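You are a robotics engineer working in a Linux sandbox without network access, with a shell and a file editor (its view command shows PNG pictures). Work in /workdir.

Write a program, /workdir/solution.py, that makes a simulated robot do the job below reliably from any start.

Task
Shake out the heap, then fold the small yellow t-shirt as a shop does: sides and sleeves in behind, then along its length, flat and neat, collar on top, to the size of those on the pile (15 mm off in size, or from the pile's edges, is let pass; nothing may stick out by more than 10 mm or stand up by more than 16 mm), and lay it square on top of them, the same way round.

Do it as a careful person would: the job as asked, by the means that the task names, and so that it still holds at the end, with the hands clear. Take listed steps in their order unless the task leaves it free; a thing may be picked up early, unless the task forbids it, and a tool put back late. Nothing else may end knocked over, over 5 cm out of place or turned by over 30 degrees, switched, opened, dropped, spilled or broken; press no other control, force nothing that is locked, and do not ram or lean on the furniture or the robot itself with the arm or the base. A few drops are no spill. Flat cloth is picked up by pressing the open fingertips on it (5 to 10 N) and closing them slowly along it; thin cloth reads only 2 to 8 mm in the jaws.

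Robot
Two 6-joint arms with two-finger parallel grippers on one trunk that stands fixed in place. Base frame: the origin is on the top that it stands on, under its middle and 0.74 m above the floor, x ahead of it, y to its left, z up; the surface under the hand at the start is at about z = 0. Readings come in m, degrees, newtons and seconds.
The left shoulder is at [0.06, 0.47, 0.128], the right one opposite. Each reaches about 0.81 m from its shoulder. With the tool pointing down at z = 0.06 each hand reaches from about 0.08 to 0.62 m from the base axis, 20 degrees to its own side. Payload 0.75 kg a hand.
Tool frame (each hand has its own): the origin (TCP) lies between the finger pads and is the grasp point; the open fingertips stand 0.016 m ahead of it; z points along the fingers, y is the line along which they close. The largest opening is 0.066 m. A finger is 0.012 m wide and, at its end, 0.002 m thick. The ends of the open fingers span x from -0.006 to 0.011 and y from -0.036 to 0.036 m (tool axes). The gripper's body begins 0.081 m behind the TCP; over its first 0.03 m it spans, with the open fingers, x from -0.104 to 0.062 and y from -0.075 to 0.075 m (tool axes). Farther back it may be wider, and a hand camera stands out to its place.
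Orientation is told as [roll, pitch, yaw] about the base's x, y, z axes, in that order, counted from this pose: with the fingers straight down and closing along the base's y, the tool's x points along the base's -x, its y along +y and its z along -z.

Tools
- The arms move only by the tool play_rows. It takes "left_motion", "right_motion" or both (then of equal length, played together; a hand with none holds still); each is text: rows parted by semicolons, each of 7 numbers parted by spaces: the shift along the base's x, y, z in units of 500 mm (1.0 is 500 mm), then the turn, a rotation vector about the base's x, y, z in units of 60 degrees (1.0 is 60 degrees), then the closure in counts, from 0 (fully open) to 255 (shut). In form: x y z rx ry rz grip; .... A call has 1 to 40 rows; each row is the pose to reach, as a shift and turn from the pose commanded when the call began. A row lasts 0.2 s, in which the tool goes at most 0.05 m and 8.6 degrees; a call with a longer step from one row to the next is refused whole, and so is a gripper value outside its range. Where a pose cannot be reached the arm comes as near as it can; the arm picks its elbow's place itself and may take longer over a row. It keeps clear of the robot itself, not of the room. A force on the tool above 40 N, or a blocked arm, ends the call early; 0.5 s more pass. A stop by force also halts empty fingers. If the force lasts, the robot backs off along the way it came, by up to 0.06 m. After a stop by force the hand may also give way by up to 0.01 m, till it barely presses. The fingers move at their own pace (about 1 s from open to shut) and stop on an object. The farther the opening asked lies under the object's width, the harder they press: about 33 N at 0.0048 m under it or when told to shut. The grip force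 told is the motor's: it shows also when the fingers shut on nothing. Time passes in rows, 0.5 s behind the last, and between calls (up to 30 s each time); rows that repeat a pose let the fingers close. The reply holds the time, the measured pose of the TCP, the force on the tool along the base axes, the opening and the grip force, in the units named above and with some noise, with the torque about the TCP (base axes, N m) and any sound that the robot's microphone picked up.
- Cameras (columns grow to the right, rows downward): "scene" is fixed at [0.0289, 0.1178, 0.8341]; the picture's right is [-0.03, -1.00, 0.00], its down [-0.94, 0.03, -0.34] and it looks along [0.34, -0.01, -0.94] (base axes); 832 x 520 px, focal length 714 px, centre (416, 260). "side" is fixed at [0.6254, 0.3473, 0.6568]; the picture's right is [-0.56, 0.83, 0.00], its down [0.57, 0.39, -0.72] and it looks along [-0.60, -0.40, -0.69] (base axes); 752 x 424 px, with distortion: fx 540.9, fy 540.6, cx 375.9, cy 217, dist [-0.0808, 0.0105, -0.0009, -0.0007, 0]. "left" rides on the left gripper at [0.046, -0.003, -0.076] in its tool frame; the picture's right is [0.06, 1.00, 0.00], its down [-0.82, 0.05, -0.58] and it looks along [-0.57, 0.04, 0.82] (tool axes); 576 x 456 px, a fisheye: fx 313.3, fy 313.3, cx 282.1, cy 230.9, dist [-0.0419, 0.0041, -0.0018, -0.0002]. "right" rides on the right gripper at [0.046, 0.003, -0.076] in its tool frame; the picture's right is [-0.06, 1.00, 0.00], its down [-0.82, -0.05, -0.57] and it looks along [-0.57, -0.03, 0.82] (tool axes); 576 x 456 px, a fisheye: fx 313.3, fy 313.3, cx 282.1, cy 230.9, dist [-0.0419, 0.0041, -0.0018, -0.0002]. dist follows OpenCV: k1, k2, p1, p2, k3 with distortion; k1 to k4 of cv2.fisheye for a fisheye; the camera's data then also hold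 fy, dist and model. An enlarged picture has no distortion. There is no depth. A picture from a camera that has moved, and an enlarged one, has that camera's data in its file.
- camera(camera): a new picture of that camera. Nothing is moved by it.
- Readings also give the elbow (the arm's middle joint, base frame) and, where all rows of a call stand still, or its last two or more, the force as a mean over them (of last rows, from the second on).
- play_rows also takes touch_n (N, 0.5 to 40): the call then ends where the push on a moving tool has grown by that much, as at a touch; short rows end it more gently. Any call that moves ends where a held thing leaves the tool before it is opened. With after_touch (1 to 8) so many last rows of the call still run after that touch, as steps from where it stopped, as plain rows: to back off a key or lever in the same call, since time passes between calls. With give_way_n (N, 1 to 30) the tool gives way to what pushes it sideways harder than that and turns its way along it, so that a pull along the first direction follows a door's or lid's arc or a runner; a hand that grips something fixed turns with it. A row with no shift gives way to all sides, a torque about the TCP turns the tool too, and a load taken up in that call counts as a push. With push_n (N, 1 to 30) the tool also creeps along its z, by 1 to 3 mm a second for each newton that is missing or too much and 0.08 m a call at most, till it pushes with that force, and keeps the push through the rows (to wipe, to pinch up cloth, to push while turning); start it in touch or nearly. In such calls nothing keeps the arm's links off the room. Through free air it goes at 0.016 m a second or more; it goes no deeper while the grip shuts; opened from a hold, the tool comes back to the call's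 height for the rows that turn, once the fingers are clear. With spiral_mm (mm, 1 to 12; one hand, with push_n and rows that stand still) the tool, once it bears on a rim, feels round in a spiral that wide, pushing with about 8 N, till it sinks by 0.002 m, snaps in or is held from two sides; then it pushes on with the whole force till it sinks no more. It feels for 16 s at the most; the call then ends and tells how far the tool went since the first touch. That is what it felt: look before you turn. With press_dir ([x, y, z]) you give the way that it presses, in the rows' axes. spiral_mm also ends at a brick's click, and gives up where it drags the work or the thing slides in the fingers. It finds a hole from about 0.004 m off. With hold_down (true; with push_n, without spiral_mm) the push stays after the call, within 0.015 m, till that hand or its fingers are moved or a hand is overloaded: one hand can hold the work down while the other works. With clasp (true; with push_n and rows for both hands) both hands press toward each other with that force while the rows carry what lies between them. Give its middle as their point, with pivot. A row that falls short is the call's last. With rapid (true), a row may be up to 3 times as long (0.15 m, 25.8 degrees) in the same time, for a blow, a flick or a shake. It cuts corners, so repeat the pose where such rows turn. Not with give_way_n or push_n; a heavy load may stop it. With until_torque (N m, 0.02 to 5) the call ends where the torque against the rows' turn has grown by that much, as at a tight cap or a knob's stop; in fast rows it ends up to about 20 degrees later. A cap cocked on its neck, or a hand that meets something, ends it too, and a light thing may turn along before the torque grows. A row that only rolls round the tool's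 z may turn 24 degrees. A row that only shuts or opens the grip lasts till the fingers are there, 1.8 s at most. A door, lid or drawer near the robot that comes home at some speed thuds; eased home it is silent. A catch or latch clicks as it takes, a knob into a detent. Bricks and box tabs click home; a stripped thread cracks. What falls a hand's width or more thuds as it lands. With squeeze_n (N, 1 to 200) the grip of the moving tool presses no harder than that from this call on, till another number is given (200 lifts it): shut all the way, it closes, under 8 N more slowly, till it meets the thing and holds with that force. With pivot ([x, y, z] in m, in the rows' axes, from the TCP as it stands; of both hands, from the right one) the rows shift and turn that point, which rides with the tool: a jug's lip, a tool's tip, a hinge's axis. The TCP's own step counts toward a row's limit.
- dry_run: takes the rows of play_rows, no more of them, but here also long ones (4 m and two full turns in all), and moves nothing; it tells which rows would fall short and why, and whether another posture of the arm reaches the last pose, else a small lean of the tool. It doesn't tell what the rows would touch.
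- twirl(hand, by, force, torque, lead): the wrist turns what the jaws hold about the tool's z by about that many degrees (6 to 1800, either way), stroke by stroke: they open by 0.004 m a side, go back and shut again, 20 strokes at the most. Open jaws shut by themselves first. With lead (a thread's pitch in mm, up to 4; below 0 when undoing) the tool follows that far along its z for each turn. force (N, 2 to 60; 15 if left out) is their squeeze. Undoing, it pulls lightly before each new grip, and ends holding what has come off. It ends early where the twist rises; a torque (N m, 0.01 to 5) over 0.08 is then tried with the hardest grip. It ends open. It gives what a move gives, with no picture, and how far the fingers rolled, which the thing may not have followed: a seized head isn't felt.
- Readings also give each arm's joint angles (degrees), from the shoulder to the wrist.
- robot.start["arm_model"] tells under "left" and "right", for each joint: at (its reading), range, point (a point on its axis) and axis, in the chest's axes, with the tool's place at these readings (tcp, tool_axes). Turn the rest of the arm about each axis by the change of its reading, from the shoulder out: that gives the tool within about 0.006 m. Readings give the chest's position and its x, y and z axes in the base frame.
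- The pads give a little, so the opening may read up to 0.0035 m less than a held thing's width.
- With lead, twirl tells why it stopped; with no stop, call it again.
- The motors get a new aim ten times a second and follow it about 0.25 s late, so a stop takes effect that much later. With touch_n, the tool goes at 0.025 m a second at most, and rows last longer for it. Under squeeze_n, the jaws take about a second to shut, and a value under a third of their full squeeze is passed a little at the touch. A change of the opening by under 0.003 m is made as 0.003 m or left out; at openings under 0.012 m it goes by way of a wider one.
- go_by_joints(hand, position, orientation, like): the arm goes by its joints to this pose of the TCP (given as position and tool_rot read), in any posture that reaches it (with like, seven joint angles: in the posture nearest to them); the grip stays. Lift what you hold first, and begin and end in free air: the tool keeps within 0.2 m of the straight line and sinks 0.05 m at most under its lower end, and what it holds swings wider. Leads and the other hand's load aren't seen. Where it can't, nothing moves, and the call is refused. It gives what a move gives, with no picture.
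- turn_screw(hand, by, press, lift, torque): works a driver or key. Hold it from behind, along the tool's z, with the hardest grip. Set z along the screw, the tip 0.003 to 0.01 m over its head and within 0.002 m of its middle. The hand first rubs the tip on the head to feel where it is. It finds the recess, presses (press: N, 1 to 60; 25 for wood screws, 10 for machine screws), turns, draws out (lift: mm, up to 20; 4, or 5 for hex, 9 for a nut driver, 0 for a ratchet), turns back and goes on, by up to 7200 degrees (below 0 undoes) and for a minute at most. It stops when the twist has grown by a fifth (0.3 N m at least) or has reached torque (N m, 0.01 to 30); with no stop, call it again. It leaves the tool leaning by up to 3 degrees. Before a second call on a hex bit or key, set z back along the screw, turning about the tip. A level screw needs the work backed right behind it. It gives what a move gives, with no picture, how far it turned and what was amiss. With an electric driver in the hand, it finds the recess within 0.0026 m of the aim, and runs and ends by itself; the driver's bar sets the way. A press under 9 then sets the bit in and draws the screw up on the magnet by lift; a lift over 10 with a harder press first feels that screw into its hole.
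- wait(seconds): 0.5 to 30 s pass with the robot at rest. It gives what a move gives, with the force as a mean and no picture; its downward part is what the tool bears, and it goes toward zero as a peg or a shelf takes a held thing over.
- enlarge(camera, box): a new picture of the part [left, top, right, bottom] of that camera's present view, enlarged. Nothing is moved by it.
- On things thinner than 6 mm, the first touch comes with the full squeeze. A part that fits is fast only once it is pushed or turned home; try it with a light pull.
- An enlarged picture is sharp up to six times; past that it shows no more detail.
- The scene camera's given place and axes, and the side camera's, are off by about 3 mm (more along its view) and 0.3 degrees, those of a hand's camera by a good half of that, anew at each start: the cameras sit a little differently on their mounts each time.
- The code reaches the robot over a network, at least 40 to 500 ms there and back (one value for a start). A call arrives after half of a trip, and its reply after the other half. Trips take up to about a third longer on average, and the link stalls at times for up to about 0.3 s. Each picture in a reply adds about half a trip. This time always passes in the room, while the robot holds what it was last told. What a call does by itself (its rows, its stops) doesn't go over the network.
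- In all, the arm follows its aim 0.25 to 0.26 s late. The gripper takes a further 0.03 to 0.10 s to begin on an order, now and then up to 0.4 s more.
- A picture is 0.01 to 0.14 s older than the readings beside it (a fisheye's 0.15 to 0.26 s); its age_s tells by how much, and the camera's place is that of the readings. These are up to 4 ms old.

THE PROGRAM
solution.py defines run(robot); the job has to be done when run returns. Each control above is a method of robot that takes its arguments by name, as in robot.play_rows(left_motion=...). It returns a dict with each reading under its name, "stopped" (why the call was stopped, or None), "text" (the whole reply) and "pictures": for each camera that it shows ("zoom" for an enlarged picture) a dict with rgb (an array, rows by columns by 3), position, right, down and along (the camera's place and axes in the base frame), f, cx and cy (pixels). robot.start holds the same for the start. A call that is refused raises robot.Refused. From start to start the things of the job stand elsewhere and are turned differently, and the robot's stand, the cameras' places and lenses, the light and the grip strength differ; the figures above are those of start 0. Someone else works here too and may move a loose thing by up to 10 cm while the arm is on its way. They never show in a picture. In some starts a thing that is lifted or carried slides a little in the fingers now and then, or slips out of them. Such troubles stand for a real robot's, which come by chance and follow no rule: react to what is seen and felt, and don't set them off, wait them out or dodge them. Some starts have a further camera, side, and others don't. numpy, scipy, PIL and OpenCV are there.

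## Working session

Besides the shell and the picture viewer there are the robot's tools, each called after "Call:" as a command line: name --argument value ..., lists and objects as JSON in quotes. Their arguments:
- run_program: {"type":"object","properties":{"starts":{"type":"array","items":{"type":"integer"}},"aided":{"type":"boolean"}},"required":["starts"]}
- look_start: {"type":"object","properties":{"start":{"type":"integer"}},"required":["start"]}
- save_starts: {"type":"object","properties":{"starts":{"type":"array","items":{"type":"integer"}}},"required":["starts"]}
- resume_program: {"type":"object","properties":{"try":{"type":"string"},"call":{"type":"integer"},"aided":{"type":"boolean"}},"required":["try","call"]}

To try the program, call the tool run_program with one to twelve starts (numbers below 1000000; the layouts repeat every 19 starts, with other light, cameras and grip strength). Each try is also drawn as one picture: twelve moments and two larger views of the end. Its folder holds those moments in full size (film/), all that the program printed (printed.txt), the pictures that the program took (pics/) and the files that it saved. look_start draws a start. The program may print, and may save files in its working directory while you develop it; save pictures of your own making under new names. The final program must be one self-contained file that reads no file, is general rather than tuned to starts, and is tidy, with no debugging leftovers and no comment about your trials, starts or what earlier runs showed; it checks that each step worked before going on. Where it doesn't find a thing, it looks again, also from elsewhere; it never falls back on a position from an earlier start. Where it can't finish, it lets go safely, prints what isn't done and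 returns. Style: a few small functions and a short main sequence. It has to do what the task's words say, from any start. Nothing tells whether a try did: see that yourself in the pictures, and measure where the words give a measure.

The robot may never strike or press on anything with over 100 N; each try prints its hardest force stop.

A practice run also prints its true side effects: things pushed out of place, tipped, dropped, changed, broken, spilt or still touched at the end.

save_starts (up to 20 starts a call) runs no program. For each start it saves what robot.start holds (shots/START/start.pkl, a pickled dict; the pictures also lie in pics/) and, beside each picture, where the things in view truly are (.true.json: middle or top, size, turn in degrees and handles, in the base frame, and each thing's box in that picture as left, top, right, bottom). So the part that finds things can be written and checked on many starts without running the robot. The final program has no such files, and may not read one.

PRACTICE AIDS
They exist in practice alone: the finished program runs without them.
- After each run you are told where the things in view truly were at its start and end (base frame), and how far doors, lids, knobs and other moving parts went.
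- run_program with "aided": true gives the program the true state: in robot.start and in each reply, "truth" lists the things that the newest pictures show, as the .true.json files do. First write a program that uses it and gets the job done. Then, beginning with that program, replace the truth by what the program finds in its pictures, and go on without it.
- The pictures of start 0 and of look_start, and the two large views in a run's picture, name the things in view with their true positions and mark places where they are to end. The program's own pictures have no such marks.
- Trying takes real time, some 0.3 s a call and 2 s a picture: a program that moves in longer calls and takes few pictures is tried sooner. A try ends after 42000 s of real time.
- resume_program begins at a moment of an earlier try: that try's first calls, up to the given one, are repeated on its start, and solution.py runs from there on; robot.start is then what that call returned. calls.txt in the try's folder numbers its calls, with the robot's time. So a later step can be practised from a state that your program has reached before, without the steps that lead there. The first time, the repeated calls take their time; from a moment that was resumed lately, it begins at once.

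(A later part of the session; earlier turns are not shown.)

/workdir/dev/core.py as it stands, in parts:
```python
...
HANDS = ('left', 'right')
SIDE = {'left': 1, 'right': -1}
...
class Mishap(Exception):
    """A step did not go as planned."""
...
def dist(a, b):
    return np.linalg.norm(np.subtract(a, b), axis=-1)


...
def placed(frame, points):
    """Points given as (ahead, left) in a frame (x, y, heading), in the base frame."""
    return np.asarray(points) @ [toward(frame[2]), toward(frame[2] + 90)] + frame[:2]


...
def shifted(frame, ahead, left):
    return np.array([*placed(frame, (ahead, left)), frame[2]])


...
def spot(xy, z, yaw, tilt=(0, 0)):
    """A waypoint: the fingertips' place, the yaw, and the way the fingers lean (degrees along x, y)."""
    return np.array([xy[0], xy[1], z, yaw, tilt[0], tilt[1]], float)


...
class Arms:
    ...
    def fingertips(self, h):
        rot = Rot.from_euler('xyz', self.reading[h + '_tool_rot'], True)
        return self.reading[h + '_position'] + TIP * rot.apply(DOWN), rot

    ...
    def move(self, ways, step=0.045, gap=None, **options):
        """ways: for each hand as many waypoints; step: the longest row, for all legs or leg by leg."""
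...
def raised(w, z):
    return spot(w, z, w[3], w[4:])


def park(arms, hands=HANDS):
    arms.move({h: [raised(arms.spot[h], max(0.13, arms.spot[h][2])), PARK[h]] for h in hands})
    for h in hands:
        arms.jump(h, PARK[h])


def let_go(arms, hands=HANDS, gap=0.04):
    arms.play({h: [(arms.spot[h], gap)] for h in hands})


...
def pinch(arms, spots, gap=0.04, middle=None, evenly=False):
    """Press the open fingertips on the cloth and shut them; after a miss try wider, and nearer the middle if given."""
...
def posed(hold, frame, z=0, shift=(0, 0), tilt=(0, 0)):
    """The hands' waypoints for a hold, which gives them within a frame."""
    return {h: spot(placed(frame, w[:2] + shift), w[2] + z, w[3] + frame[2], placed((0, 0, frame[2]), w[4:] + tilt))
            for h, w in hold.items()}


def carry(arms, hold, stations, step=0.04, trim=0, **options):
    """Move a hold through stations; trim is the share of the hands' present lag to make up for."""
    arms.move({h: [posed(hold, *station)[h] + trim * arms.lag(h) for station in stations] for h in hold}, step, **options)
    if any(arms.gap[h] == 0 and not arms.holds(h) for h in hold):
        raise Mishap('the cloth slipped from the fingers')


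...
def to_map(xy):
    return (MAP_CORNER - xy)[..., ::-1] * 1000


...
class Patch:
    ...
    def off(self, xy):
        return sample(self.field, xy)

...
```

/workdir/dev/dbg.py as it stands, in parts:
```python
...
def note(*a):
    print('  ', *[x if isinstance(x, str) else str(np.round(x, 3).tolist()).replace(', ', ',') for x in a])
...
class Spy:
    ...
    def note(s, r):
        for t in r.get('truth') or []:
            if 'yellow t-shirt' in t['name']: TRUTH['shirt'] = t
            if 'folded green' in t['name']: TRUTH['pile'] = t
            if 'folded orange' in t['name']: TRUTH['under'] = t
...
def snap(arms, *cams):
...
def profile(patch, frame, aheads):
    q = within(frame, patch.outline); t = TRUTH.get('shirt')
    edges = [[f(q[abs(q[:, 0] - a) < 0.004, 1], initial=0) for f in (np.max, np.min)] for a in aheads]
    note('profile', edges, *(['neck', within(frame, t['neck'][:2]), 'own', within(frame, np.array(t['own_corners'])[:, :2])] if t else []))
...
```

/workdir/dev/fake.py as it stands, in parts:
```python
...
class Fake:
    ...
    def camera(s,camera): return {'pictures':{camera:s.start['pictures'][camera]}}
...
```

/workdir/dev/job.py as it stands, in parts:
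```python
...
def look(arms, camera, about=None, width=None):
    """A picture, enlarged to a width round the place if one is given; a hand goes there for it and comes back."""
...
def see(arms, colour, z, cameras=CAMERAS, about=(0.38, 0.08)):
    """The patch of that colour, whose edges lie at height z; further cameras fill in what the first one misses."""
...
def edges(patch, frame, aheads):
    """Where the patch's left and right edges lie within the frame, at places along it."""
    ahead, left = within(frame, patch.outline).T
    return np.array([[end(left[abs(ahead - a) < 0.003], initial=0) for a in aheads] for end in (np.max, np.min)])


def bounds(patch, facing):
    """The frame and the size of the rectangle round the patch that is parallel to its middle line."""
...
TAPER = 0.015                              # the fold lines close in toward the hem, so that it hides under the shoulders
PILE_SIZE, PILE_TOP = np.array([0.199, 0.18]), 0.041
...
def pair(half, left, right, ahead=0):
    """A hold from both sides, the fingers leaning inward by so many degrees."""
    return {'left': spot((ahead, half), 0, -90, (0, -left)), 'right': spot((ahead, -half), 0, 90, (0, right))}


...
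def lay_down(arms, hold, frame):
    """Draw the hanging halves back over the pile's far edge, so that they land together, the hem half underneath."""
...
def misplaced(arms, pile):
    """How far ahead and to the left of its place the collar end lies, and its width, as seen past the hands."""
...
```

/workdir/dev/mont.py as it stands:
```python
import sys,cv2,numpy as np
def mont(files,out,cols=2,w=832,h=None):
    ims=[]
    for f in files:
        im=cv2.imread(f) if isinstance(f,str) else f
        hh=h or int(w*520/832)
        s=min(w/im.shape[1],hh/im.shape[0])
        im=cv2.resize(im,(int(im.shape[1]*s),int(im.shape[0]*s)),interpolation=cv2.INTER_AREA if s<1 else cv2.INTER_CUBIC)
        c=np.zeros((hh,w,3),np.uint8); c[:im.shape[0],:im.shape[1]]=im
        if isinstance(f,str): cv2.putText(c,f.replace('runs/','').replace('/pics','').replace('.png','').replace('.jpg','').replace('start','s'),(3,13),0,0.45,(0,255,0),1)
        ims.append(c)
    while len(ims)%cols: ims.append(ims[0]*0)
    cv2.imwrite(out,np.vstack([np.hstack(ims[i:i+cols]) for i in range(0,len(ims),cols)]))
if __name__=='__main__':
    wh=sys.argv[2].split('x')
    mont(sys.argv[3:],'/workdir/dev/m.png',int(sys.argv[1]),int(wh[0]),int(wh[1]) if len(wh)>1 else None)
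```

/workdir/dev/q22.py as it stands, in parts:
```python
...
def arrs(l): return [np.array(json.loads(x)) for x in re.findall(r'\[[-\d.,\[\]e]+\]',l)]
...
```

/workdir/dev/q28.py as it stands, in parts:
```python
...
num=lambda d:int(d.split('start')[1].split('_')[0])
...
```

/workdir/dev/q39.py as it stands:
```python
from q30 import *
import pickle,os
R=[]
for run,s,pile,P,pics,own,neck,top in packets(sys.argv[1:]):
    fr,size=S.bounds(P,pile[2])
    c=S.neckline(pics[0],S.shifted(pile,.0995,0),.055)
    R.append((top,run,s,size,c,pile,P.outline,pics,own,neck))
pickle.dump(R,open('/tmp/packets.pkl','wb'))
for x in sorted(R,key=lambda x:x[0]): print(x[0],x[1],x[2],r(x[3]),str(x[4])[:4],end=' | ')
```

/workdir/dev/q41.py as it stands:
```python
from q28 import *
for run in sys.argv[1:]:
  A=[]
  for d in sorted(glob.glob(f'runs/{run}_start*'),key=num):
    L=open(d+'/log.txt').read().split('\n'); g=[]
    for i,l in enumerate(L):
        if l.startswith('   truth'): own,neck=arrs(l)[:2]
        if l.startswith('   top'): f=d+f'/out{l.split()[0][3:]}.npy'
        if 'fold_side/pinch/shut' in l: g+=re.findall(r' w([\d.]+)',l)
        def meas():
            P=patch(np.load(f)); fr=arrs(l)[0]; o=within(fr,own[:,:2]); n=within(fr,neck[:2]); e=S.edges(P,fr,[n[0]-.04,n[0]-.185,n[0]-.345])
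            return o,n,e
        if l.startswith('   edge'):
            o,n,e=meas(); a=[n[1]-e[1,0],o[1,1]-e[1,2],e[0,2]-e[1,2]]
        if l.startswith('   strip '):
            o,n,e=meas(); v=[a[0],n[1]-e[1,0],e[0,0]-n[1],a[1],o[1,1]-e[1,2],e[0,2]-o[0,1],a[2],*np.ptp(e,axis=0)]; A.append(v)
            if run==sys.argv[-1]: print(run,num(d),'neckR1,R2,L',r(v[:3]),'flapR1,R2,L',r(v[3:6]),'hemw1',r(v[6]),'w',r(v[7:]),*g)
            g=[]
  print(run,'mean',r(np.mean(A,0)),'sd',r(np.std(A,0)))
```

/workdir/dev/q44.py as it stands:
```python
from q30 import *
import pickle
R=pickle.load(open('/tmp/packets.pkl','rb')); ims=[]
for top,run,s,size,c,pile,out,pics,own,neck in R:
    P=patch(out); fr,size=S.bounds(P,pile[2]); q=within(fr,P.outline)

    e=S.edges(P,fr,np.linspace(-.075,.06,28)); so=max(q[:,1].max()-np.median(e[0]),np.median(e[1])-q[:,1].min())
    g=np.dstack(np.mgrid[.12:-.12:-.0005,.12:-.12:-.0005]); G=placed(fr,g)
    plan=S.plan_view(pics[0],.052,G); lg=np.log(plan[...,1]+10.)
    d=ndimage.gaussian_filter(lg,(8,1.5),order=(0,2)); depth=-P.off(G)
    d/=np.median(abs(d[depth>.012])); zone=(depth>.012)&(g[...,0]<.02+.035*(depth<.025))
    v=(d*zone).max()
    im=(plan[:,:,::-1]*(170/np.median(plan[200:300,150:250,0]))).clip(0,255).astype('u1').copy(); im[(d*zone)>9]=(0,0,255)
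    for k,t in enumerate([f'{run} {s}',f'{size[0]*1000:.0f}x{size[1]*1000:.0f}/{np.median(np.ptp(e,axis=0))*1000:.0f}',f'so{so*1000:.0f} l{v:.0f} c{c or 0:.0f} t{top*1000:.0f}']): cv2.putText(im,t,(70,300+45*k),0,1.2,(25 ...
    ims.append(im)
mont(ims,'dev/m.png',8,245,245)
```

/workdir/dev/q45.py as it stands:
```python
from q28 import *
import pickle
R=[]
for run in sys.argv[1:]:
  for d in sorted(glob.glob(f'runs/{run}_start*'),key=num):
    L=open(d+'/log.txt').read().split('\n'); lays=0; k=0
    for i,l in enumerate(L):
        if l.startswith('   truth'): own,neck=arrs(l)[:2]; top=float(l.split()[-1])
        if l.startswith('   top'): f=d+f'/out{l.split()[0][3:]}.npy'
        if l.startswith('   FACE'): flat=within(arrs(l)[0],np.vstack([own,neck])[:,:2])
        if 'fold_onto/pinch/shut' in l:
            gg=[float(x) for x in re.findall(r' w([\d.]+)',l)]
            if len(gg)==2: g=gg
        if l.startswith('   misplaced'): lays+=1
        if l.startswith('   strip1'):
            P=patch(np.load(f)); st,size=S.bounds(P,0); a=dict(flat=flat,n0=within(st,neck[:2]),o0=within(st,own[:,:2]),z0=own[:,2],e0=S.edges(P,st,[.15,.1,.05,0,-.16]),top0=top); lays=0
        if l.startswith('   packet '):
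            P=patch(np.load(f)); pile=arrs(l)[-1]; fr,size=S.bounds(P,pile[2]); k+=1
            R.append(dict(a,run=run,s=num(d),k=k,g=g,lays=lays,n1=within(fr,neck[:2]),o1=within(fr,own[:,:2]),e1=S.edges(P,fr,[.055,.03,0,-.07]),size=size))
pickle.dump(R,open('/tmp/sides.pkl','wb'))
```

```bash
cd /workdir; python3 dev/q45.py 024 025 026 027 028 029 030 031 032; python3 dev/q46.py; python3 dev/q39.py 027 028 032 >/dev/null; python3 dev/q44.py
```

```text
['d1', 'd0', 'reach0', 'reach1', 'tipA0', 'tipA1', 'flatspan', 'mid0', 'grip', 'lays', 'side', 'k', 'W']
024 10 [ 87.8  76.1 108.5 113.8 -77.5 -54.  167.4 152.9   6.2   0.    0.    1.  178. ] [16.3 12.1 19.5 18.2  6.4]
025 6 [ 86.9  78.6 109.3 116.2 -76.  -50.2 162.3 153.7   6.7   2.    0.    1.  175.5] [12.5 10.7 16.1 18.9  8.4]
026 20 [ 96.1  78.3 102.2 107.6 -73.4 -45.3 163.8 156.5   6.5   1.8   0.    1.4 193.5] [24.4 19.3 18.9 24.4 11.3]
027 11 [ 94.9  78.6 103.6 113.1 -79.1 -46.6 164.  154.6   6.3   1.7   0.    1.  192.8] [25.6 15.1 19.5 21.4 12.8]
028 11 [ 87.2  72.5  95.  106.5 -79.3 -57.3 168.7 147.5   6.5   1.4   0.    1.  176.7] [18.2 11.1 21.4 18.4 14.7]
029 7 [ 88.7  78.  108.9 114.5 -71.3 -44.9 161.  150.2   6.4   1.4   0.    1.  178.1] [14.4 11.5  9.9 12.6 15.9]
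030 12 [ 96.3  77.6 102.8 103.3 -76.7 -42.  169.9 154.3   6.1   4.    0.    1.  194.7] [22.6  8.1 23.  31.8 14.6]
031 6 [ 90.   75.1  89.7  94.5 -64.  -41.5 166.2 143.2   6.6   2.3   0.    1.  181.2] [23.7  8.4 28.4 37.4  9.7]
032 19 [ 93.3  76.7 100.5 104.2 -63.4 -42.6 167.7 146.    6.2   1.9   0.    1.4 188.4] [24.1 15.5 22.5 26.2  7.9]
1 [ 93.8  78.1 103.1 113.5 -75.6 -52.7 174.4 151.4   6.2   1.9   1.    1.2 186.4]
-1 [ 90.8  75.7 101.1 102.  -70.5 -40.8 157.6 151.4   6.5   1.9  -1.    1.2 186.4]
corr d1 [1.0, 0.8, 0.13, -0.15, 0.25, 0.37, 0.12, 0.16, -0.23, 0.07, 0.07, 0.06, 0.3]
corr d1-d0 [0.78, 0.25, 0.07, -0.14, 0.15, 0.38, 0.0, 0.11, -0.13, 0.11, 0.02, 0.06, 0.34]
[('d0', 1.25, 19.0)] 13.3
[('d0', 1.24, 18.8), ('reach0', 0.02, 0.5)] 13.3
[('d0', 1.2, 16.9), ('reach0', 0.01, 0.1), ('tipA0', 0.09, 1.2), ('flatspan', -0.02, -0.6), ('mid0', 0.15, 1.2), ('grip', -1.04, -0.9), ('lays', 1.31, 1.6), ('side', 0.3, 0.3), ('k', 1.58, 0.6)] 13.0
45 9 [46 50 57 60 62 63 66 71 72]
55 27 [ 49  52  55  61  62  62  64  64  65  65  68  68  69  70  70  71  71  71  73  75  81  83  83  83  85  89 101]
65 55 [ 53  55  63  63  63  64  66  67  68  68  69  72  72  72  72  73  73  74  74  76  76  77  77  77  79  80  81  81  82  83  83  84  84  84  85  85  85  86  86  87  87  88  89  89  90  93  95  97  98
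 100 102 103 104 121 163]
75 55 [ 69  78  78  79  83  84  84  85  87  87  87  88  88  88  89  89  90  91  91  92  92  92  93  93  93  94  94  95  95  96  97  97  98  99 101 101 102 103 104 105 106 106 107 109 113 113 114 117 119
 121 123 124 125 125 132]
85 39 [ 85  86  86  87  90  91  92  92  93  95  95  96  99 102 102 102 103 104 104 105 106 107 107 109 110 110 110 111 111 113 114 115 115 118 119 124 127 132 138]
95 14 [107 110 115 116 117 122 123 124 125 133 138 140 150 154]
105 2 [124 127]
```

View /workdir/dev/m.png

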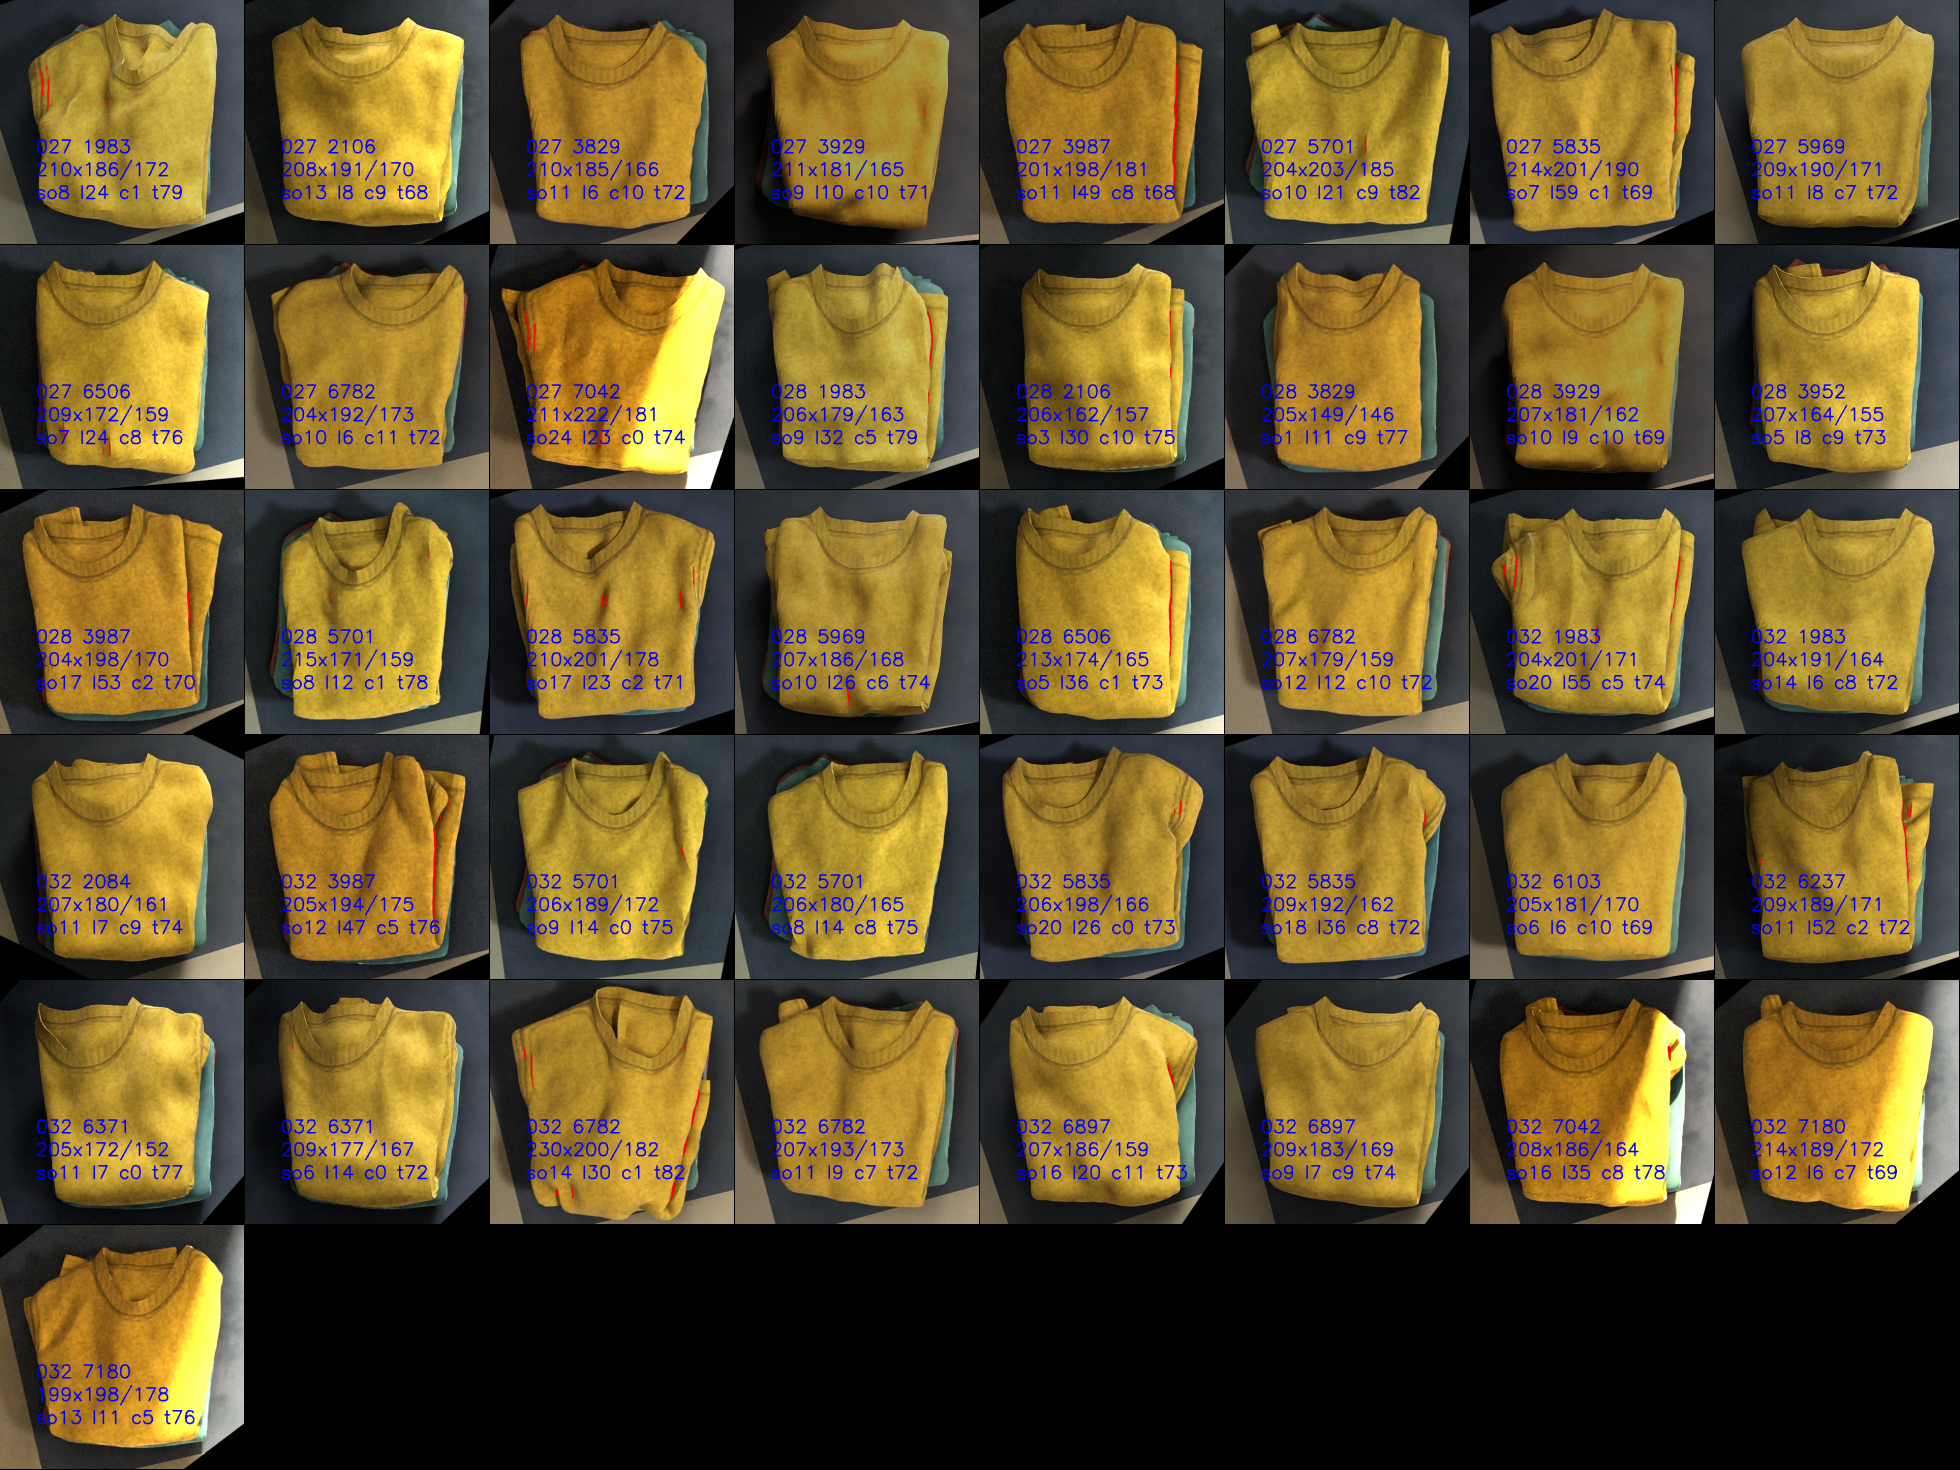

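```bash
cd /workdir; python3 dev/q41.py 026 027 028 029 030 031 032; cat dev/v5.py; grep -n "END\b" dev/job_018.py | head
```

```text
026 mean [76,68,86,43,55,50,221,154,152,152] sd [14,16,21,12,12,17,12,10,6,8]
027 mean [84,75,80,41,54,51,218,155,152,152] sd [12,14,16,16,13,8,9,8,5,7]
028 mean [78,71,73,53,60,55,212,145,146,148] sd [12,12,16,11,11,9,10,10,4,7]
029 mean [87,79,77,54,54,65,204,156,149,144] sd [11,13,7,10,14,9,10,11,7,5]
030 mean [79,76,78,54,56,65,208,154,151,144] sd [7,7,8,9,16,8,13,9,8,7]
031 mean [78,80,69,55,68,66,208,149,139,124] sd [12,7,7,11,14,12,10,9,6,11]
032 1983 neckR1,R2,L [71,94,73] flapR1,R2,L [29,31,53] hemw1 221 w [167,151,151] 3.7 2.0 6.0 5.8
032 1983 neckR1,R2,L [41,56,72] flapR1,R2,L [58,79,45] hemw1 190 w [128,142,152] 4.3 3.4 8.0 4.8
032 1983 neckR1,R2,L [44,45,88] flapR1,R2,L [62,84,30] hemw1 186 w [133,144,149] 3.2 3.1 6.6 4.6
032 2084 neckR1,R2,L [79,77,69] flapR1,R2,L [56,61,53] hemw1 204 w [146,134,125] 3.6 4.3 4.8 7.6
032 3987 neckR1,R2,L [99,101,58] flapR1,R2,L [53,51,56] hemw1 204 w [159,148,127] 4.8 3.8 3.4 5.5
032 3987 neckR1,R2,L [82,82,51] flapR1,R2,L [78,101,30] hemw1 189 w [133,135,117] 2.9 2.3 4.8 5.9
032 3987 neckR1,R2,L [77,78,69] flapR1,R2,L [57,57,39] hemw1 191 w [147,138,132] 6.9 5.0 4.0 3.4
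032 5701 neckR1,R2,L [77,88,61] flapR1,R2,L [71,77,30] hemw1 198 w [148,152,157] 3.3 4.8 5.1 3.3
032 5701 neckR1,R2,L [66,71,88] flapR1,R2,L [61,69,45] hemw1 191 w [159,144,126] 6.9 3.0 3.3 5.1
032 5701 neckR1,R2,L [52,59,93] flapR1,R2,L [80,99,51] hemw1 180 w [152,140,125] 2.4 3.3 4.5 2.1
032 5835 neckR1,R2,L [99,91,67] flapR1,R2,L [45,58,61] hemw1 217 w [158,138,128] 5.3 3.7 4.3 3.7
032 5835 neckR1,R2,L [88,89,66] flapR1,R2,L [56,77,47] hemw1 211 w [155,145,135] 7.7 3.4 3.9 6.0
032 6103 neckR1,R2,L [59,71,71] flapR1,R2,L [61,74,38] hemw1 212 w [142,149,154] 4.6 2.6 3.5 2.9
032 6237 neckR1,R2,L [90,109,51] flapR1,R2,L [56,68,70] hemw1 221 w [160,141,140] 2.4 3.6 2.2 3.0 4.0 4.8
032 6237 neckR1,R2,L [74,63,74] flapR1,R2,L [65,72,36] hemw1 200 w [137,143,144] 5.6 2.8 3.0 5.0
032 6371 neckR1,R2,L [102,102,46] flapR1,R2,L [48,68,81] hemw1 231 w [147,133,122] 5.1 5.4 4.8 7.8
032 6371 neckR1,R2,L [79,86,73] flapR1,R2,L [77,75,57] hemw1 213 w [159,158,146] 2.4 4.5 4.5 3.6
032 6371 neckR1,R2,L [93,92,47] flapR1,R2,L [72,67,57] hemw1 218 w [139,136,138] 5.7 7.5 3.9 3.6
032 6782 neckR1,R2,L [86,93,64] flapR1,R2,L [63,60,66] hemw1 213 w [157,154,137] 4.3 2.7 5.5 2.7
032 6782 neckR1,R2,L [48,55,86] flapR1,R2,L [93,100,39] hemw1 193 w [141,143,126] 5.9 3.1 3.5 2.0
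032 6782 neckR1,R2,L [50,67,93] flapR1,R2,L [59,74,53] hemw1 198 w [160,146,133] 3.9 4.7 3.5 3.1
032 6897 neckR1,R2,L [93,99,65] flapR1,R2,L [50,60,69] hemw1 217 w [164,146,141] 4.9 4.1 4.8 4.1
032 6897 neckR1,R2,L [52,63,86] flapR1,R2,L [53,79,33] hemw1 204 w [149,146,143] 4.9 3.6 3.7 4.9
032 7042 neckR1,R2,L [43,61,104] flapR1,R2,L [62,68,22] hemw1 201 w [165,155,142] 4.8 4.2 3.4 4.0
032 7042 neckR1,R2,L [75,76,90] flapR1,R2,L [54,64,46] hemw1 197 w [166,143,144] 4.4 2.9 3.2 3.2
032 7042 neckR1,R2,L [73,87,90] flapR1,R2,L [51,66,14] hemw1 201 w [176,152,162] 3.4 2.9 4.0 5.7
032 7042 neckR1,R2,L [49,61,106] flapR1,R2,L [58,72,42] hemw1 214 w [167,147,128] 3.2 6.5 6.9 5.9
032 7180 neckR1,R2,L [68,76,66] flapR1,R2,L [61,67,41] hemw1 203 w [142,148,145] 3.7 3.1 5.5 4.2
032 7180 neckR1,R2,L [52,60,94] flapR1,R2,L [32,51,68] hemw1 203 w [154,139,123] 2.9 3.3 5.1 2.4
032 mean [71,78,75,59,70,47,204,152,145,138] sd [18,16,16,13,15,15,12,12,6,12]

STARTS = [1900, 1983, 2003, 2043, 2064, 2106, 2127, 1941, 1961, 521, 2023, 2084]
V = STARTS.index(START) if START in STARTS else 0
ROUNDS, LIMIT, HEM_OK = 14, 130, 0.4
NARROW, PEEL, DRAG = V % 2, V // 2 % 2, (V // 4 + V + V // 2) % 2
FOLD = (0.072, 0.07) if NARROW else (0.077, 0.075)
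END = 0.02 * DRAG
def front_up(arms, frame):
    zoom(arms, 'scene', [*placed(frame, (-0.03, 0)), 0], 0.24, 'face')
    note('FACE', str(true_face_up(frame)), frame)
    return True
def stereo(arms, pile):
    for b in -0.035, 0.035:
        w = spot(placed(pile, (-0.1, b)), 0.19, pile[2])
        arms.move({'left': [raised(arms.spot['left'], 0.2), w, w, w]}, gap=JAWS)
        arms.robot.camera(camera='left'); note('stereo', arms.robot.n, pile)
    park(arms, ['left'])
def main(arms):
    for h in HANDS:
        arms.jump(h, PARK[h])
    note('VARIANT narrow peel drag', [NARROW, PEEL, DRAG])
    strip = fold_sides(arms, *shake_out(arms))
    home = find_pile(arms, green, 0.03)
    pile = draw_pile(arms, home, np.array([0.31, strip[1] + 0.178, 0]))
    fold_onto(arms, see(arms, yellow, 0.008), pile)
    inspect(arms, pile); stereo(arms, pile)
    pat_packet(arms, pile)
    inspect(arms, pile); stereo(arms, pile)
    square_up(arms, pile, 0.07)
    inspect(arms, pile)
    pat_packet(arms, pile, (0.035,))
    inspect(arms, pile); stereo(arms, pile)
    return_pile(arms, pile, home)
    inspect(arms, np.array([*TRUTH['pile']['centre'][:2], TRUTH['pile']['yaw'] + 90]))
def run(robot):
    robot = Spy(robot)
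    arms = robot.arms = Arms(robot)
    try:
        main(arms)
    except Mishap as e:
        note('MISHAP', str(e))
149:    carry(arms, hold(0.004), [station(goal, 0.132, 0.126), station(goal, 0.05, 0.057 - END / 2, 15), station(goal, 0.016, 0.013 - END, 28)], 0.02)
151:    carry(arms, hold(0.004), [station(goal, 0.06, -0.009 - END, 25)], 0.018)
157:    goal = np.array([FLAT[0], END - 0.004, 0])
```

```bash
cd /workdir; cat dev/q28.py | head -40; cat dev/q30.py | head -50; cat dev/q38.py; ls runs/032_start5835/pics | head -20; ls runs/032_start5835/film
```

```text
import sys,glob,re,json,numpy as np,cv2
sys.path.insert(0,'.')
import solution as S
from solution import within,placed
num=lambda d:int(d.split('start')[1].split('_')[0])
def arrs(l): return [np.array(json.loads(x)) for x in re.findall(r'\[[-\d.,\[\]e]+\]',l)]
r=lambda v:str(np.round(np.array(v,float)*1000).astype(int).tolist()).replace(', ',',')
def patch(out):
    m=np.zeros(S.GRID.shape[:2],'u1'); cv2.fillPoly(m,[np.round(S.to_map(out)).astype('i4')],1); return S.Patch(m>0)
if __name__=='__main__':
 for run in sys.argv[1:]:
  for d in sorted(glob.glob(f'runs/{run}_start*'),key=num):
    L=open(d+'/log.txt').read().split('\n')
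    for i,l in enumerate(L):
        if l.startswith('   truth'): own,neck=arrs(l)[:2]
        if l.startswith('   top'): f=d+f'/out{l.split()[0][3:]}.npy'
        if l.startswith('   strip '):
            P=patch(np.load(f)); strip,size=S.bounds(P,0)
            shifts=np.mgrid[0.17:0.22:0.002,-0.04:0.04:0.002].reshape(2,-1).T
            pts=S.SHIRT.parts['collar']; pts=pts[abs(pts[:,1])<.062]
            c=np.minimum(abs(P.off(placed(strip,pts+shifts[:,None]))),0.006).mean(1)
            core=P.field<-.02
            so=S.ndimage.distance_transform_edt(~core)[P.field<0].max()-20
            print(run,num(d),'true',r(within(strip,neck[:2])[1]),'fit',r(shifts[c.argmin()]),round(c.min()*1000,1),'size',r(size),r(l.split()[-3:]),'so',round(so))
        if l.startswith('   packet '):
            P=patch(np.load(f)); pile=arrs(l)[-1]; q=within(pile,P.outline); o=[]
            G=placed(pile,np.dstack(np.mgrid[-.15:.15:.001,-.15:.15:.001])); m=P.off(G)<0
            for k in 30,40,60:
                op=S.ndimage.binary_opening(m,np.ones((k,k))); o.append(round(S.ndimage.distance_transform_edt(~op)[m].max()))
            print('          packet',r(S.bounds(P,pile[2])[1]),r(q.min(0)),r(q.max(0)),'open',o)
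from q28 import *
from mont import mont
from scipy import ndimage
def pic(f):
    c=json.load(open(f[:-4]+'.json')); c['rgb']=cv2.imread(f)[:,:,::-1].copy()
    for k in('position','right','down','along'): c[k]=np.array(c[k])
    return c
def packets(runs):
  for run in runs:
   for d in sorted(glob.glob(f'runs/{run}_start*'),key=num):
    L=open(d+'/log.txt').read().split('\n')
    for i,l in enumerate(L):
        if l.startswith('   truth'): own,neck=arrs(l)[:2]; top=float(l.split()[-1])
        if l.startswith('   top'): f=d+f'/out{l.split()[0][3:]}.npy'; n=int(l.split('call ')[1].split(')')[0])
        if l.startswith('   packet '):
            z=[x for x in sorted(glob.glob(d+'/pics/*_zoom.png')) if int(x.split('/')[-1][:3])>n]
            j=[x for x in sorted(glob.glob(d+'/pack_scene*.jpg')) if int(x[-7:-4])>n][0]; sm=lambda f:cv2.resize(cv2.imread(f),(40,25),interpolation=cv2.INTER_AREA)*1.
            z=z[np.argmin([abs(sm(x)-sm(j)).mean() for x in z]):]
            yield run,num(d),arrs(l)[-1],patch(np.load(f)),[pic(x) for x in z[:2]],own,neck,top
if __name__=='__main__':
  ims=[]
  for run,s,pile,P,pics,own,neck,top in packets(sys.argv[1:]):
    step=.0005; q=within(pile,P.outline); far=q[:,0].max()
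    plan=S.plan_view(pics[0],0.055,placed(pile,np.dstack(np.mgrid[0.01:-0.23:-step,0.12:-0.12:-step])+(far,0)))
    dark=ndimage.gaussian_filter(np.log(plan[20:,:,1]+10.),(1.3,3),order=(2,0))
    depth,middle,radius,across=np.mgrid[0.035:0.11:step,-0.036:0.036:25j,0.035:0.06:4j,-0.026:0.026:27j]
    seams=ndimage.map_coordinates(dark,[(depth-across**2/(2*radius))/step,(0.12-middle-across)/step],order=1)
    c=np.percentile(seams,30,axis=-1).max(2)/np.median(abs(dark[60:220,100:300])); p=c.max(1)
    pk=[k for k in range(1,len(p)-1) if p[k]==p[max(0,k-5):k+6].max() and p[k]>1.3]
    print(run,s,'far-neck',r(far-within(pile,neck[:2])[0]),'hem-neck',r(within(pile,own[:2,:2])[:,0]-within(pile,neck[:2])[0]),[(round(35+k/2),round(p[k],1).item()) for k in pk],top)
    im=(plan[:,:,::-1]*(170/np.median(plan[200:300,150:250,0]))).clip(0,255).astype('u1').copy(); cv2.putText(im,f'{run} {s}',(60,400),0,1.2,(255,0,0),2); ims.append(im)
  mont(ims,'dev/m.png',7,280,280)
from q30 import *
ims=[]
for d in sorted(glob.glob(f'runs/{sys.argv[1]}_start*'),key=num):
    L=open(d+'/log.txt').read().split('\n')
    for i,l in enumerate(L):
        if l.startswith('   top'): k=l.split()[0][3:]
        if l.startswith('   '+sys.argv[2]+' '):
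            st=arrs(l)[0]
            im=cv2.imread(d+f'/top{k}.jpg'); g=placed(st,np.dstack(np.mgrid[.22:-.22:-.0007,.105:-.105:-.0007])); uv=S.to_map(g)-(260,30)
            v=cv2.remap(im,uv.astype('f4'),None,cv2.INTER_CUBIC)*1.; v=(v*170/np.median(v[200:400,100:200,2])).clip(0,255).astype('u1'); cv2.putText(v,str(num(d)),(90,330),0,1.2,(255,0,0),2); ims.append(v)
mont(ims,'dev/m.png',12,160,335)
000_left.json
000_left.png
000_right.json
000_right.png
000_scene.json
000_scene.png
000_side.json
000_side.png
003_scene.json
003_scene.png
004_side.json
004_side.png
005_scene.json
005_scene.png
014_scene.json
014_scene.png
029_scene.json
029_scene.png
042_scene.json
042_scene.png
00_0s.png
01_80s.png
02_188s.png
03_325s.png
04_401s.png
05_513s.png
06_603s.png
07_683s.png
08_763s.png
09_791s.png
10_833s.png
11_859s.png
```

```bash
cd /workdir; cat > dev/q47.py <<'E'
# shoulder close-ups: first fold, strip, patted strip, packet
from q30 import *
ims=[]
def crop(d,k,fr,txt):
    im=cv2.imread(d+f'/top{k}.jpg'); g=placed(fr,np.dstack(np.mgrid[.03:-.2:-.001,.12:-.12:-.001])); uv=S.to_map(g)-(260,30)
    v=cv2.remap(im,uv.astype('f4'),None,cv2.INTER_CUBIC)*1.; v=(v*170/np.median(v[80:200,90:150,2])).clip(0,255).astype('u1'); cv2.putText(v,txt,(60,200),0,.7,(255,0,0),2); return v
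for run in sys.argv[1:]:
  for d in sorted(glob.glob(f'runs/{run}_start*'),key=num):
    L=open(d+'/log.txt').read().split('\n'); c={}
    for i,l in enumerate(L):
        if l.startswith('   truth'): own,neck=arrs(l)[:2]
        if l.startswith('   top'): k=l.split()[0][3:]
        for key in 'edge','strip','strip1','packet':
            if l.startswith('   '+key+' '):
                c[key]=crop(d,k,np.array([*neck[:2],arrs(l)[0][2]]),f'{run} {num(d)}')
                if key=='packet': ims+=[c[x] for x in('edge','strip','strip1','packet')]
mont(ims[:48],'dev/m.png',8,240,230)
E
python3 dev/q47.py 030
```

```text
(no output)
```

View /workdir/dev/m.png

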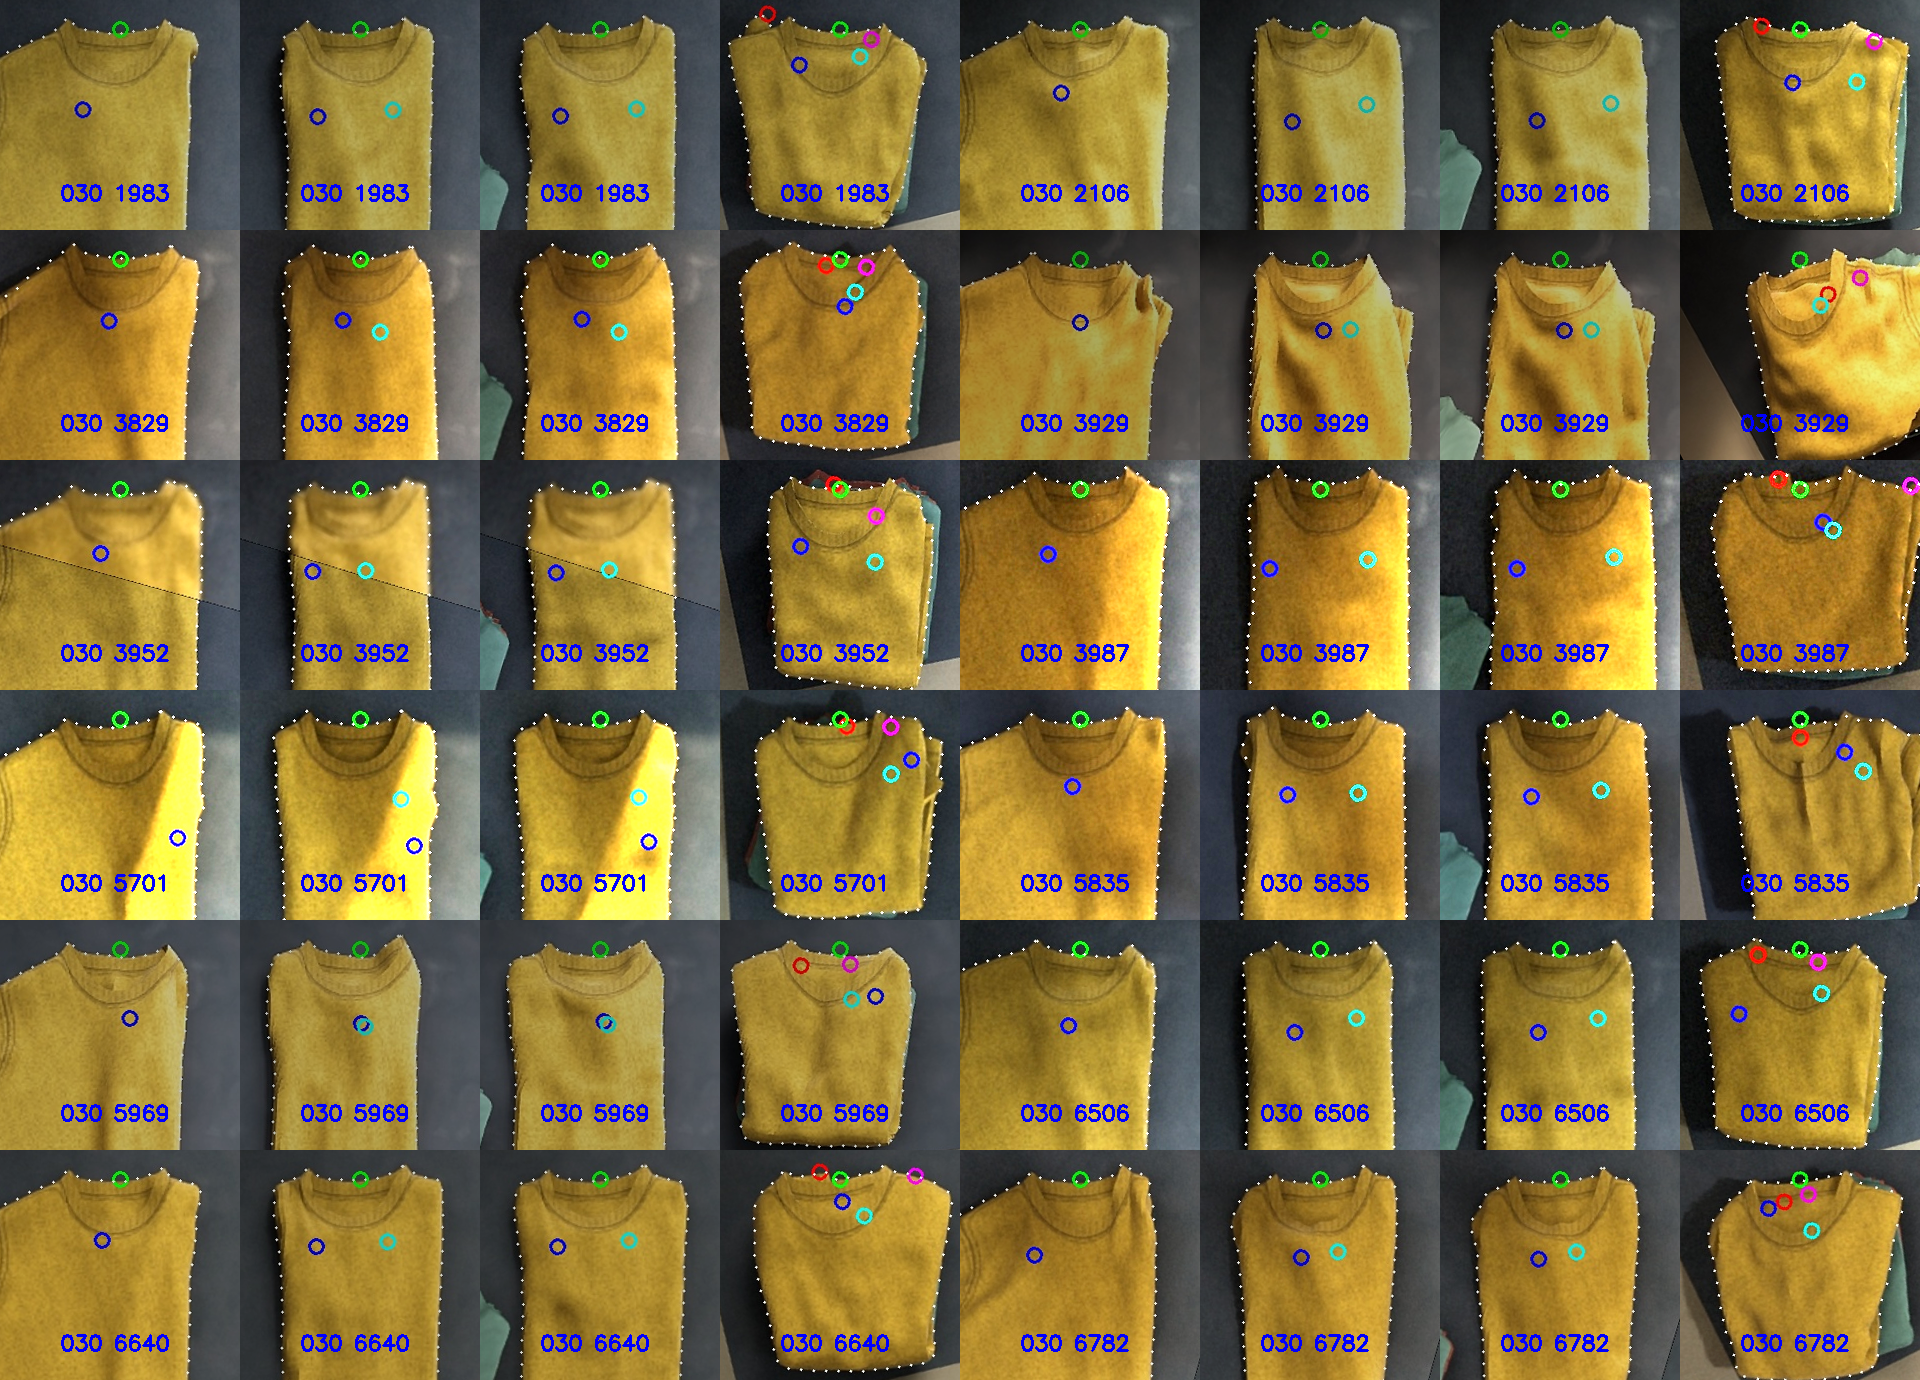

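```bash
cd /workdir; cat dev/k7.py; cat > dev/v11.py <<'E'

LIMIT, CAP, ALL_FACES, FORCE = 0, 215, False, False
STARTS = [1983, 2106, 3829, 3929, 3987, 5701, 5835, 5969, 6506, 6782, 6640, 2084]
V = STARTS.index(START) if START in STARTS else 0
VARIANT = DEEP, SIGN = V % 2, 1 - 2 * (V // 2 % 2)
def fold_side(arms, shirt, frame, goal, s, half):
    line = np.arange(-0.45, 0.03, 0.001)
    line = line[shirt.off(placed(frame, np.c_[line, s * (half + TAPER * line)])) < 0]
    if len(line) < 320:
        raise Mishap('the shirt has not stayed flat')
    def hold(stretch, droop=0):
        ends = (line[-1] - 0.024 + stretch, 0), (line[0] + 0.02 - stretch, droop)
        return {h: spot((a, s * (half + TAPER * a + 0.55 * low)), -low, 0) for h, (a, low) in zip(HANDS[::s], ends)}
    def station(where, z, inward, tilt=0):
        return where, z, (0, -s * inward), (0, -s * tilt)
    pinch(arms, posed(hold(0), frame), 0.036, placed(frame, (-0.2, s * half)), evenly=True)
    carry(arms, hold(0.002), [station(frame, 0.09, 0.06), station(goal, 0.163, 0.12 + 0.015 * DEEP)], 0.03)
    carry(arms, hold(0.002), [station(goal, 0.163, 0.153 + 0.015 * DEEP)] * 3 + [station(goal, 0.132, 0.128 + 0.025 * DEEP)], 0.025, trim=1)
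    snap(arms, 'side')
    carry(arms, hold(0.004), [station(goal, 0.05, 0.057 + 0.025 * DEEP, 15)] + [station(goal, 0.024, 0.042, 23)] * DEEP + [station(goal, 0.016, 0.013, 28)], 0.02)
    let_go(arms, gap=0.02)
    carry(arms, hold(0.004), [station(goal, 0.06, -0.009, 25)], 0.018)
    park(arms)
    return see(arms, yellow, 0.008)
_check_strip = check_strip
def check_strip(*a):
    try: _check_strip(*a)
    except Mishap as e: note('STRIP FAILED', str(e))
_shut = shut
def shut(arms, spots, push):
    if len(spots) == 2 and dist(spots['left'][:2], spots['right'][:2]) < 0.07:
        arms.move({h: [w, w] for h, w in spots.items()})
        for h in HANDS: arms.robot.camera(camera=h)
        note('touch', arms.robot.n, *[arms.fingertips(h)[0] for h in HANDS])
    _shut(arms, spots, push)
def fold_onto(arms, shirt, pile, sighted):
    def hold(half, more=0):
        return {h: w + spot((0.002 * SIDE[h], 0) - sighted, 0, 0) for h, w in pair(half, 36 + more, 47 + more).items()}
    strip, size = bounds(shirt, 0)
    note('strip1', strip, size); profile(shirt, strip, np.array([0.35, 0.15, -0.1, -0.35]) * size[0])
    if size[0] < 0.365 or size[1] > 0.195 or abs(strip[2]) > 20:
        raise TimeoutError
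    crease = shifted(strip, size[0] / 2 - 0.195, edges(shirt, strip, (-0.035, 0, 0.035)).mean())
    pinch(arms, posed(hold(0.019), crease), 0.056, evenly=True)
    note('pinched', crease, *[arms.fingertips(h)[0] for h in HANDS])
    z0 = {h: arms.fingertips(h)[0][2] - 0.007 for h in HANDS}
    carry(arms, hold(0.017), [(crease, 0.06), (crease, 0.285), (crease, 0.285)], 0.03)
    snap(arms, 'side')
    aim = shifted(pile, 0.006, 0.002)
    for dz, dx, more in (0, 0, 0), (SIGN, 0, 0), (-SIGN, 0, 0), (0, SIGN, 0), (0, -SIGN, 0), (0, 0, 0), (0, 0, 8):
        held = {h: raised(w, z0[h]) + 0.004 * SIDE[h] * spot((dx, 0), dz, 0) for h, w in hold(0.018, more).items()}
        lay_down(arms, held, aim)
        misplaced(arms, pile)
        look(arms, 'scene', [*placed(pile, (0.04, 0)), 0.055], 0.36)
        note('lay', [dz, dx, more], pile, *[arms.fingertips(h)[0] for h in HANDS])
        if not more: carry(arms, held, [(aim, PILE_TOP + 0.06, (-0.04, 0), (12, 0)), (aim, PILE_TOP + 0.19, (0.07, 0))], 0.025, trim=1)
    raise TimeoutError
E
cat dev/core.py dev/job.py dev/dbg.py dev/v11.py > solution.py; cat dev/k9.py
```

```text
from fake import *
A=setup(2); S.SPY.append(A.robot); S.touch_pictures=lambda *a:0
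pa=A.play
def play(rows,**k):
    if len(rows)==2:
        g=[];o=[]
        for (a,_),(b,_) in zip(*rows.values()):
            P=[];oo=[]
            for h,w in zip(rows,(a,b)):
                p,r=A.pose_at(h,w); P.append(p+r.apply([[.104,y,z] for y in np.linspace(-.03,.03,7) for z in (.081,.096,.111)]))
                z=r.apply(S.DOWN); oo+=[np.degrees(np.arccos(min(1,-z[2]))),1000*S.dist(p+S.TIP*z,w[:3])]
            g.append(((P[0][:,1].min()-P[1][:,1].max()),S.dist(P[0][:,None],P[1]).min())); o.append(oo)
        builtins.print(np.round(a[:3],3),np.round(np.min(g,0)*1000).astype(int).tolist(),np.round(np.min(o,0))[::2],np.round(np.max(o,0)))
    pa(rows,**k)
A.play=play
for st,p in [([.32,-.004,0],[.29,.19,-14])]:
  st,p=np.array(st),np.array(p)
  S.see=lambda *a,**k:rect(p+[0.0,.015,0],-.1,.1,.088)
  S.pat(A,[S.pair(w/2-.016,31,33,a) for a,w in zip([0.125, 0.045, -0.035, -0.11, -0.162],[.15,.14,.13,.12,.12])],st,.002,.043); S.sight_fingers(A,st); S.fold_onto(A,rect(st,-.195,.195,.075),p,np.zeros(2)); builtins.print()
print(''.join(l for l in open('log.txt') if '!!' in l), A.reading['time_s'])
from fake import *
import glob,cv2
A=setup(2); S.SPY.append(A.robot)
def patch(f): return poly(np.load(f))
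seq=[patch(f) for f in sorted(glob.glob('/workdir/runs/029_start5969/out*.npy'))[:7]]
pile=poly(S.placed(np.array([.29,.19,-14]),np.vstack([S.FOLDED.points[:len(S.FOLDED.points)//2],S.FOLDED.points[:len(S.FOLDED.points)//2-1:-1]])))
def see(arms,colour,z,*a,**k):
    if colour is S.green or z>.02: return pile
    return seq.pop(0) if len(seq)>1 else seq[0]
S.see=see; S.collar_on_top=lambda *a:True; S.zooms=lambda *a:0
P=S.Pile(A); P.home=np.array([.29,.19,-14])+0; P.frame=P.home.copy()
try: S.fold_shirt(A,P,S.Setting(0),S.Setting(.076))
except S.Mishap as e: builtins.print('M',e)
builtins.print(''.join(l[:150] for l in open('log.txt') if l[0]!='#')[:2500], A.reading['time_s'])
for k in 16,18,20,22,26,28,30:
    P=patch(f'/workdir/runs/026_start6897/out{k}.npy'); builtins.print(k,[np.round(S.loose_end(A,P,t),2).tolist() for t in (0,2,4)])
for k in 11,14:
    P=patch(f'/workdir/runs/026_start6897/out{k}.npy'); b=S.BODY.fit(P,range(-24,25,4)); builtins.print(S.free_hem(P,*b,True))
```

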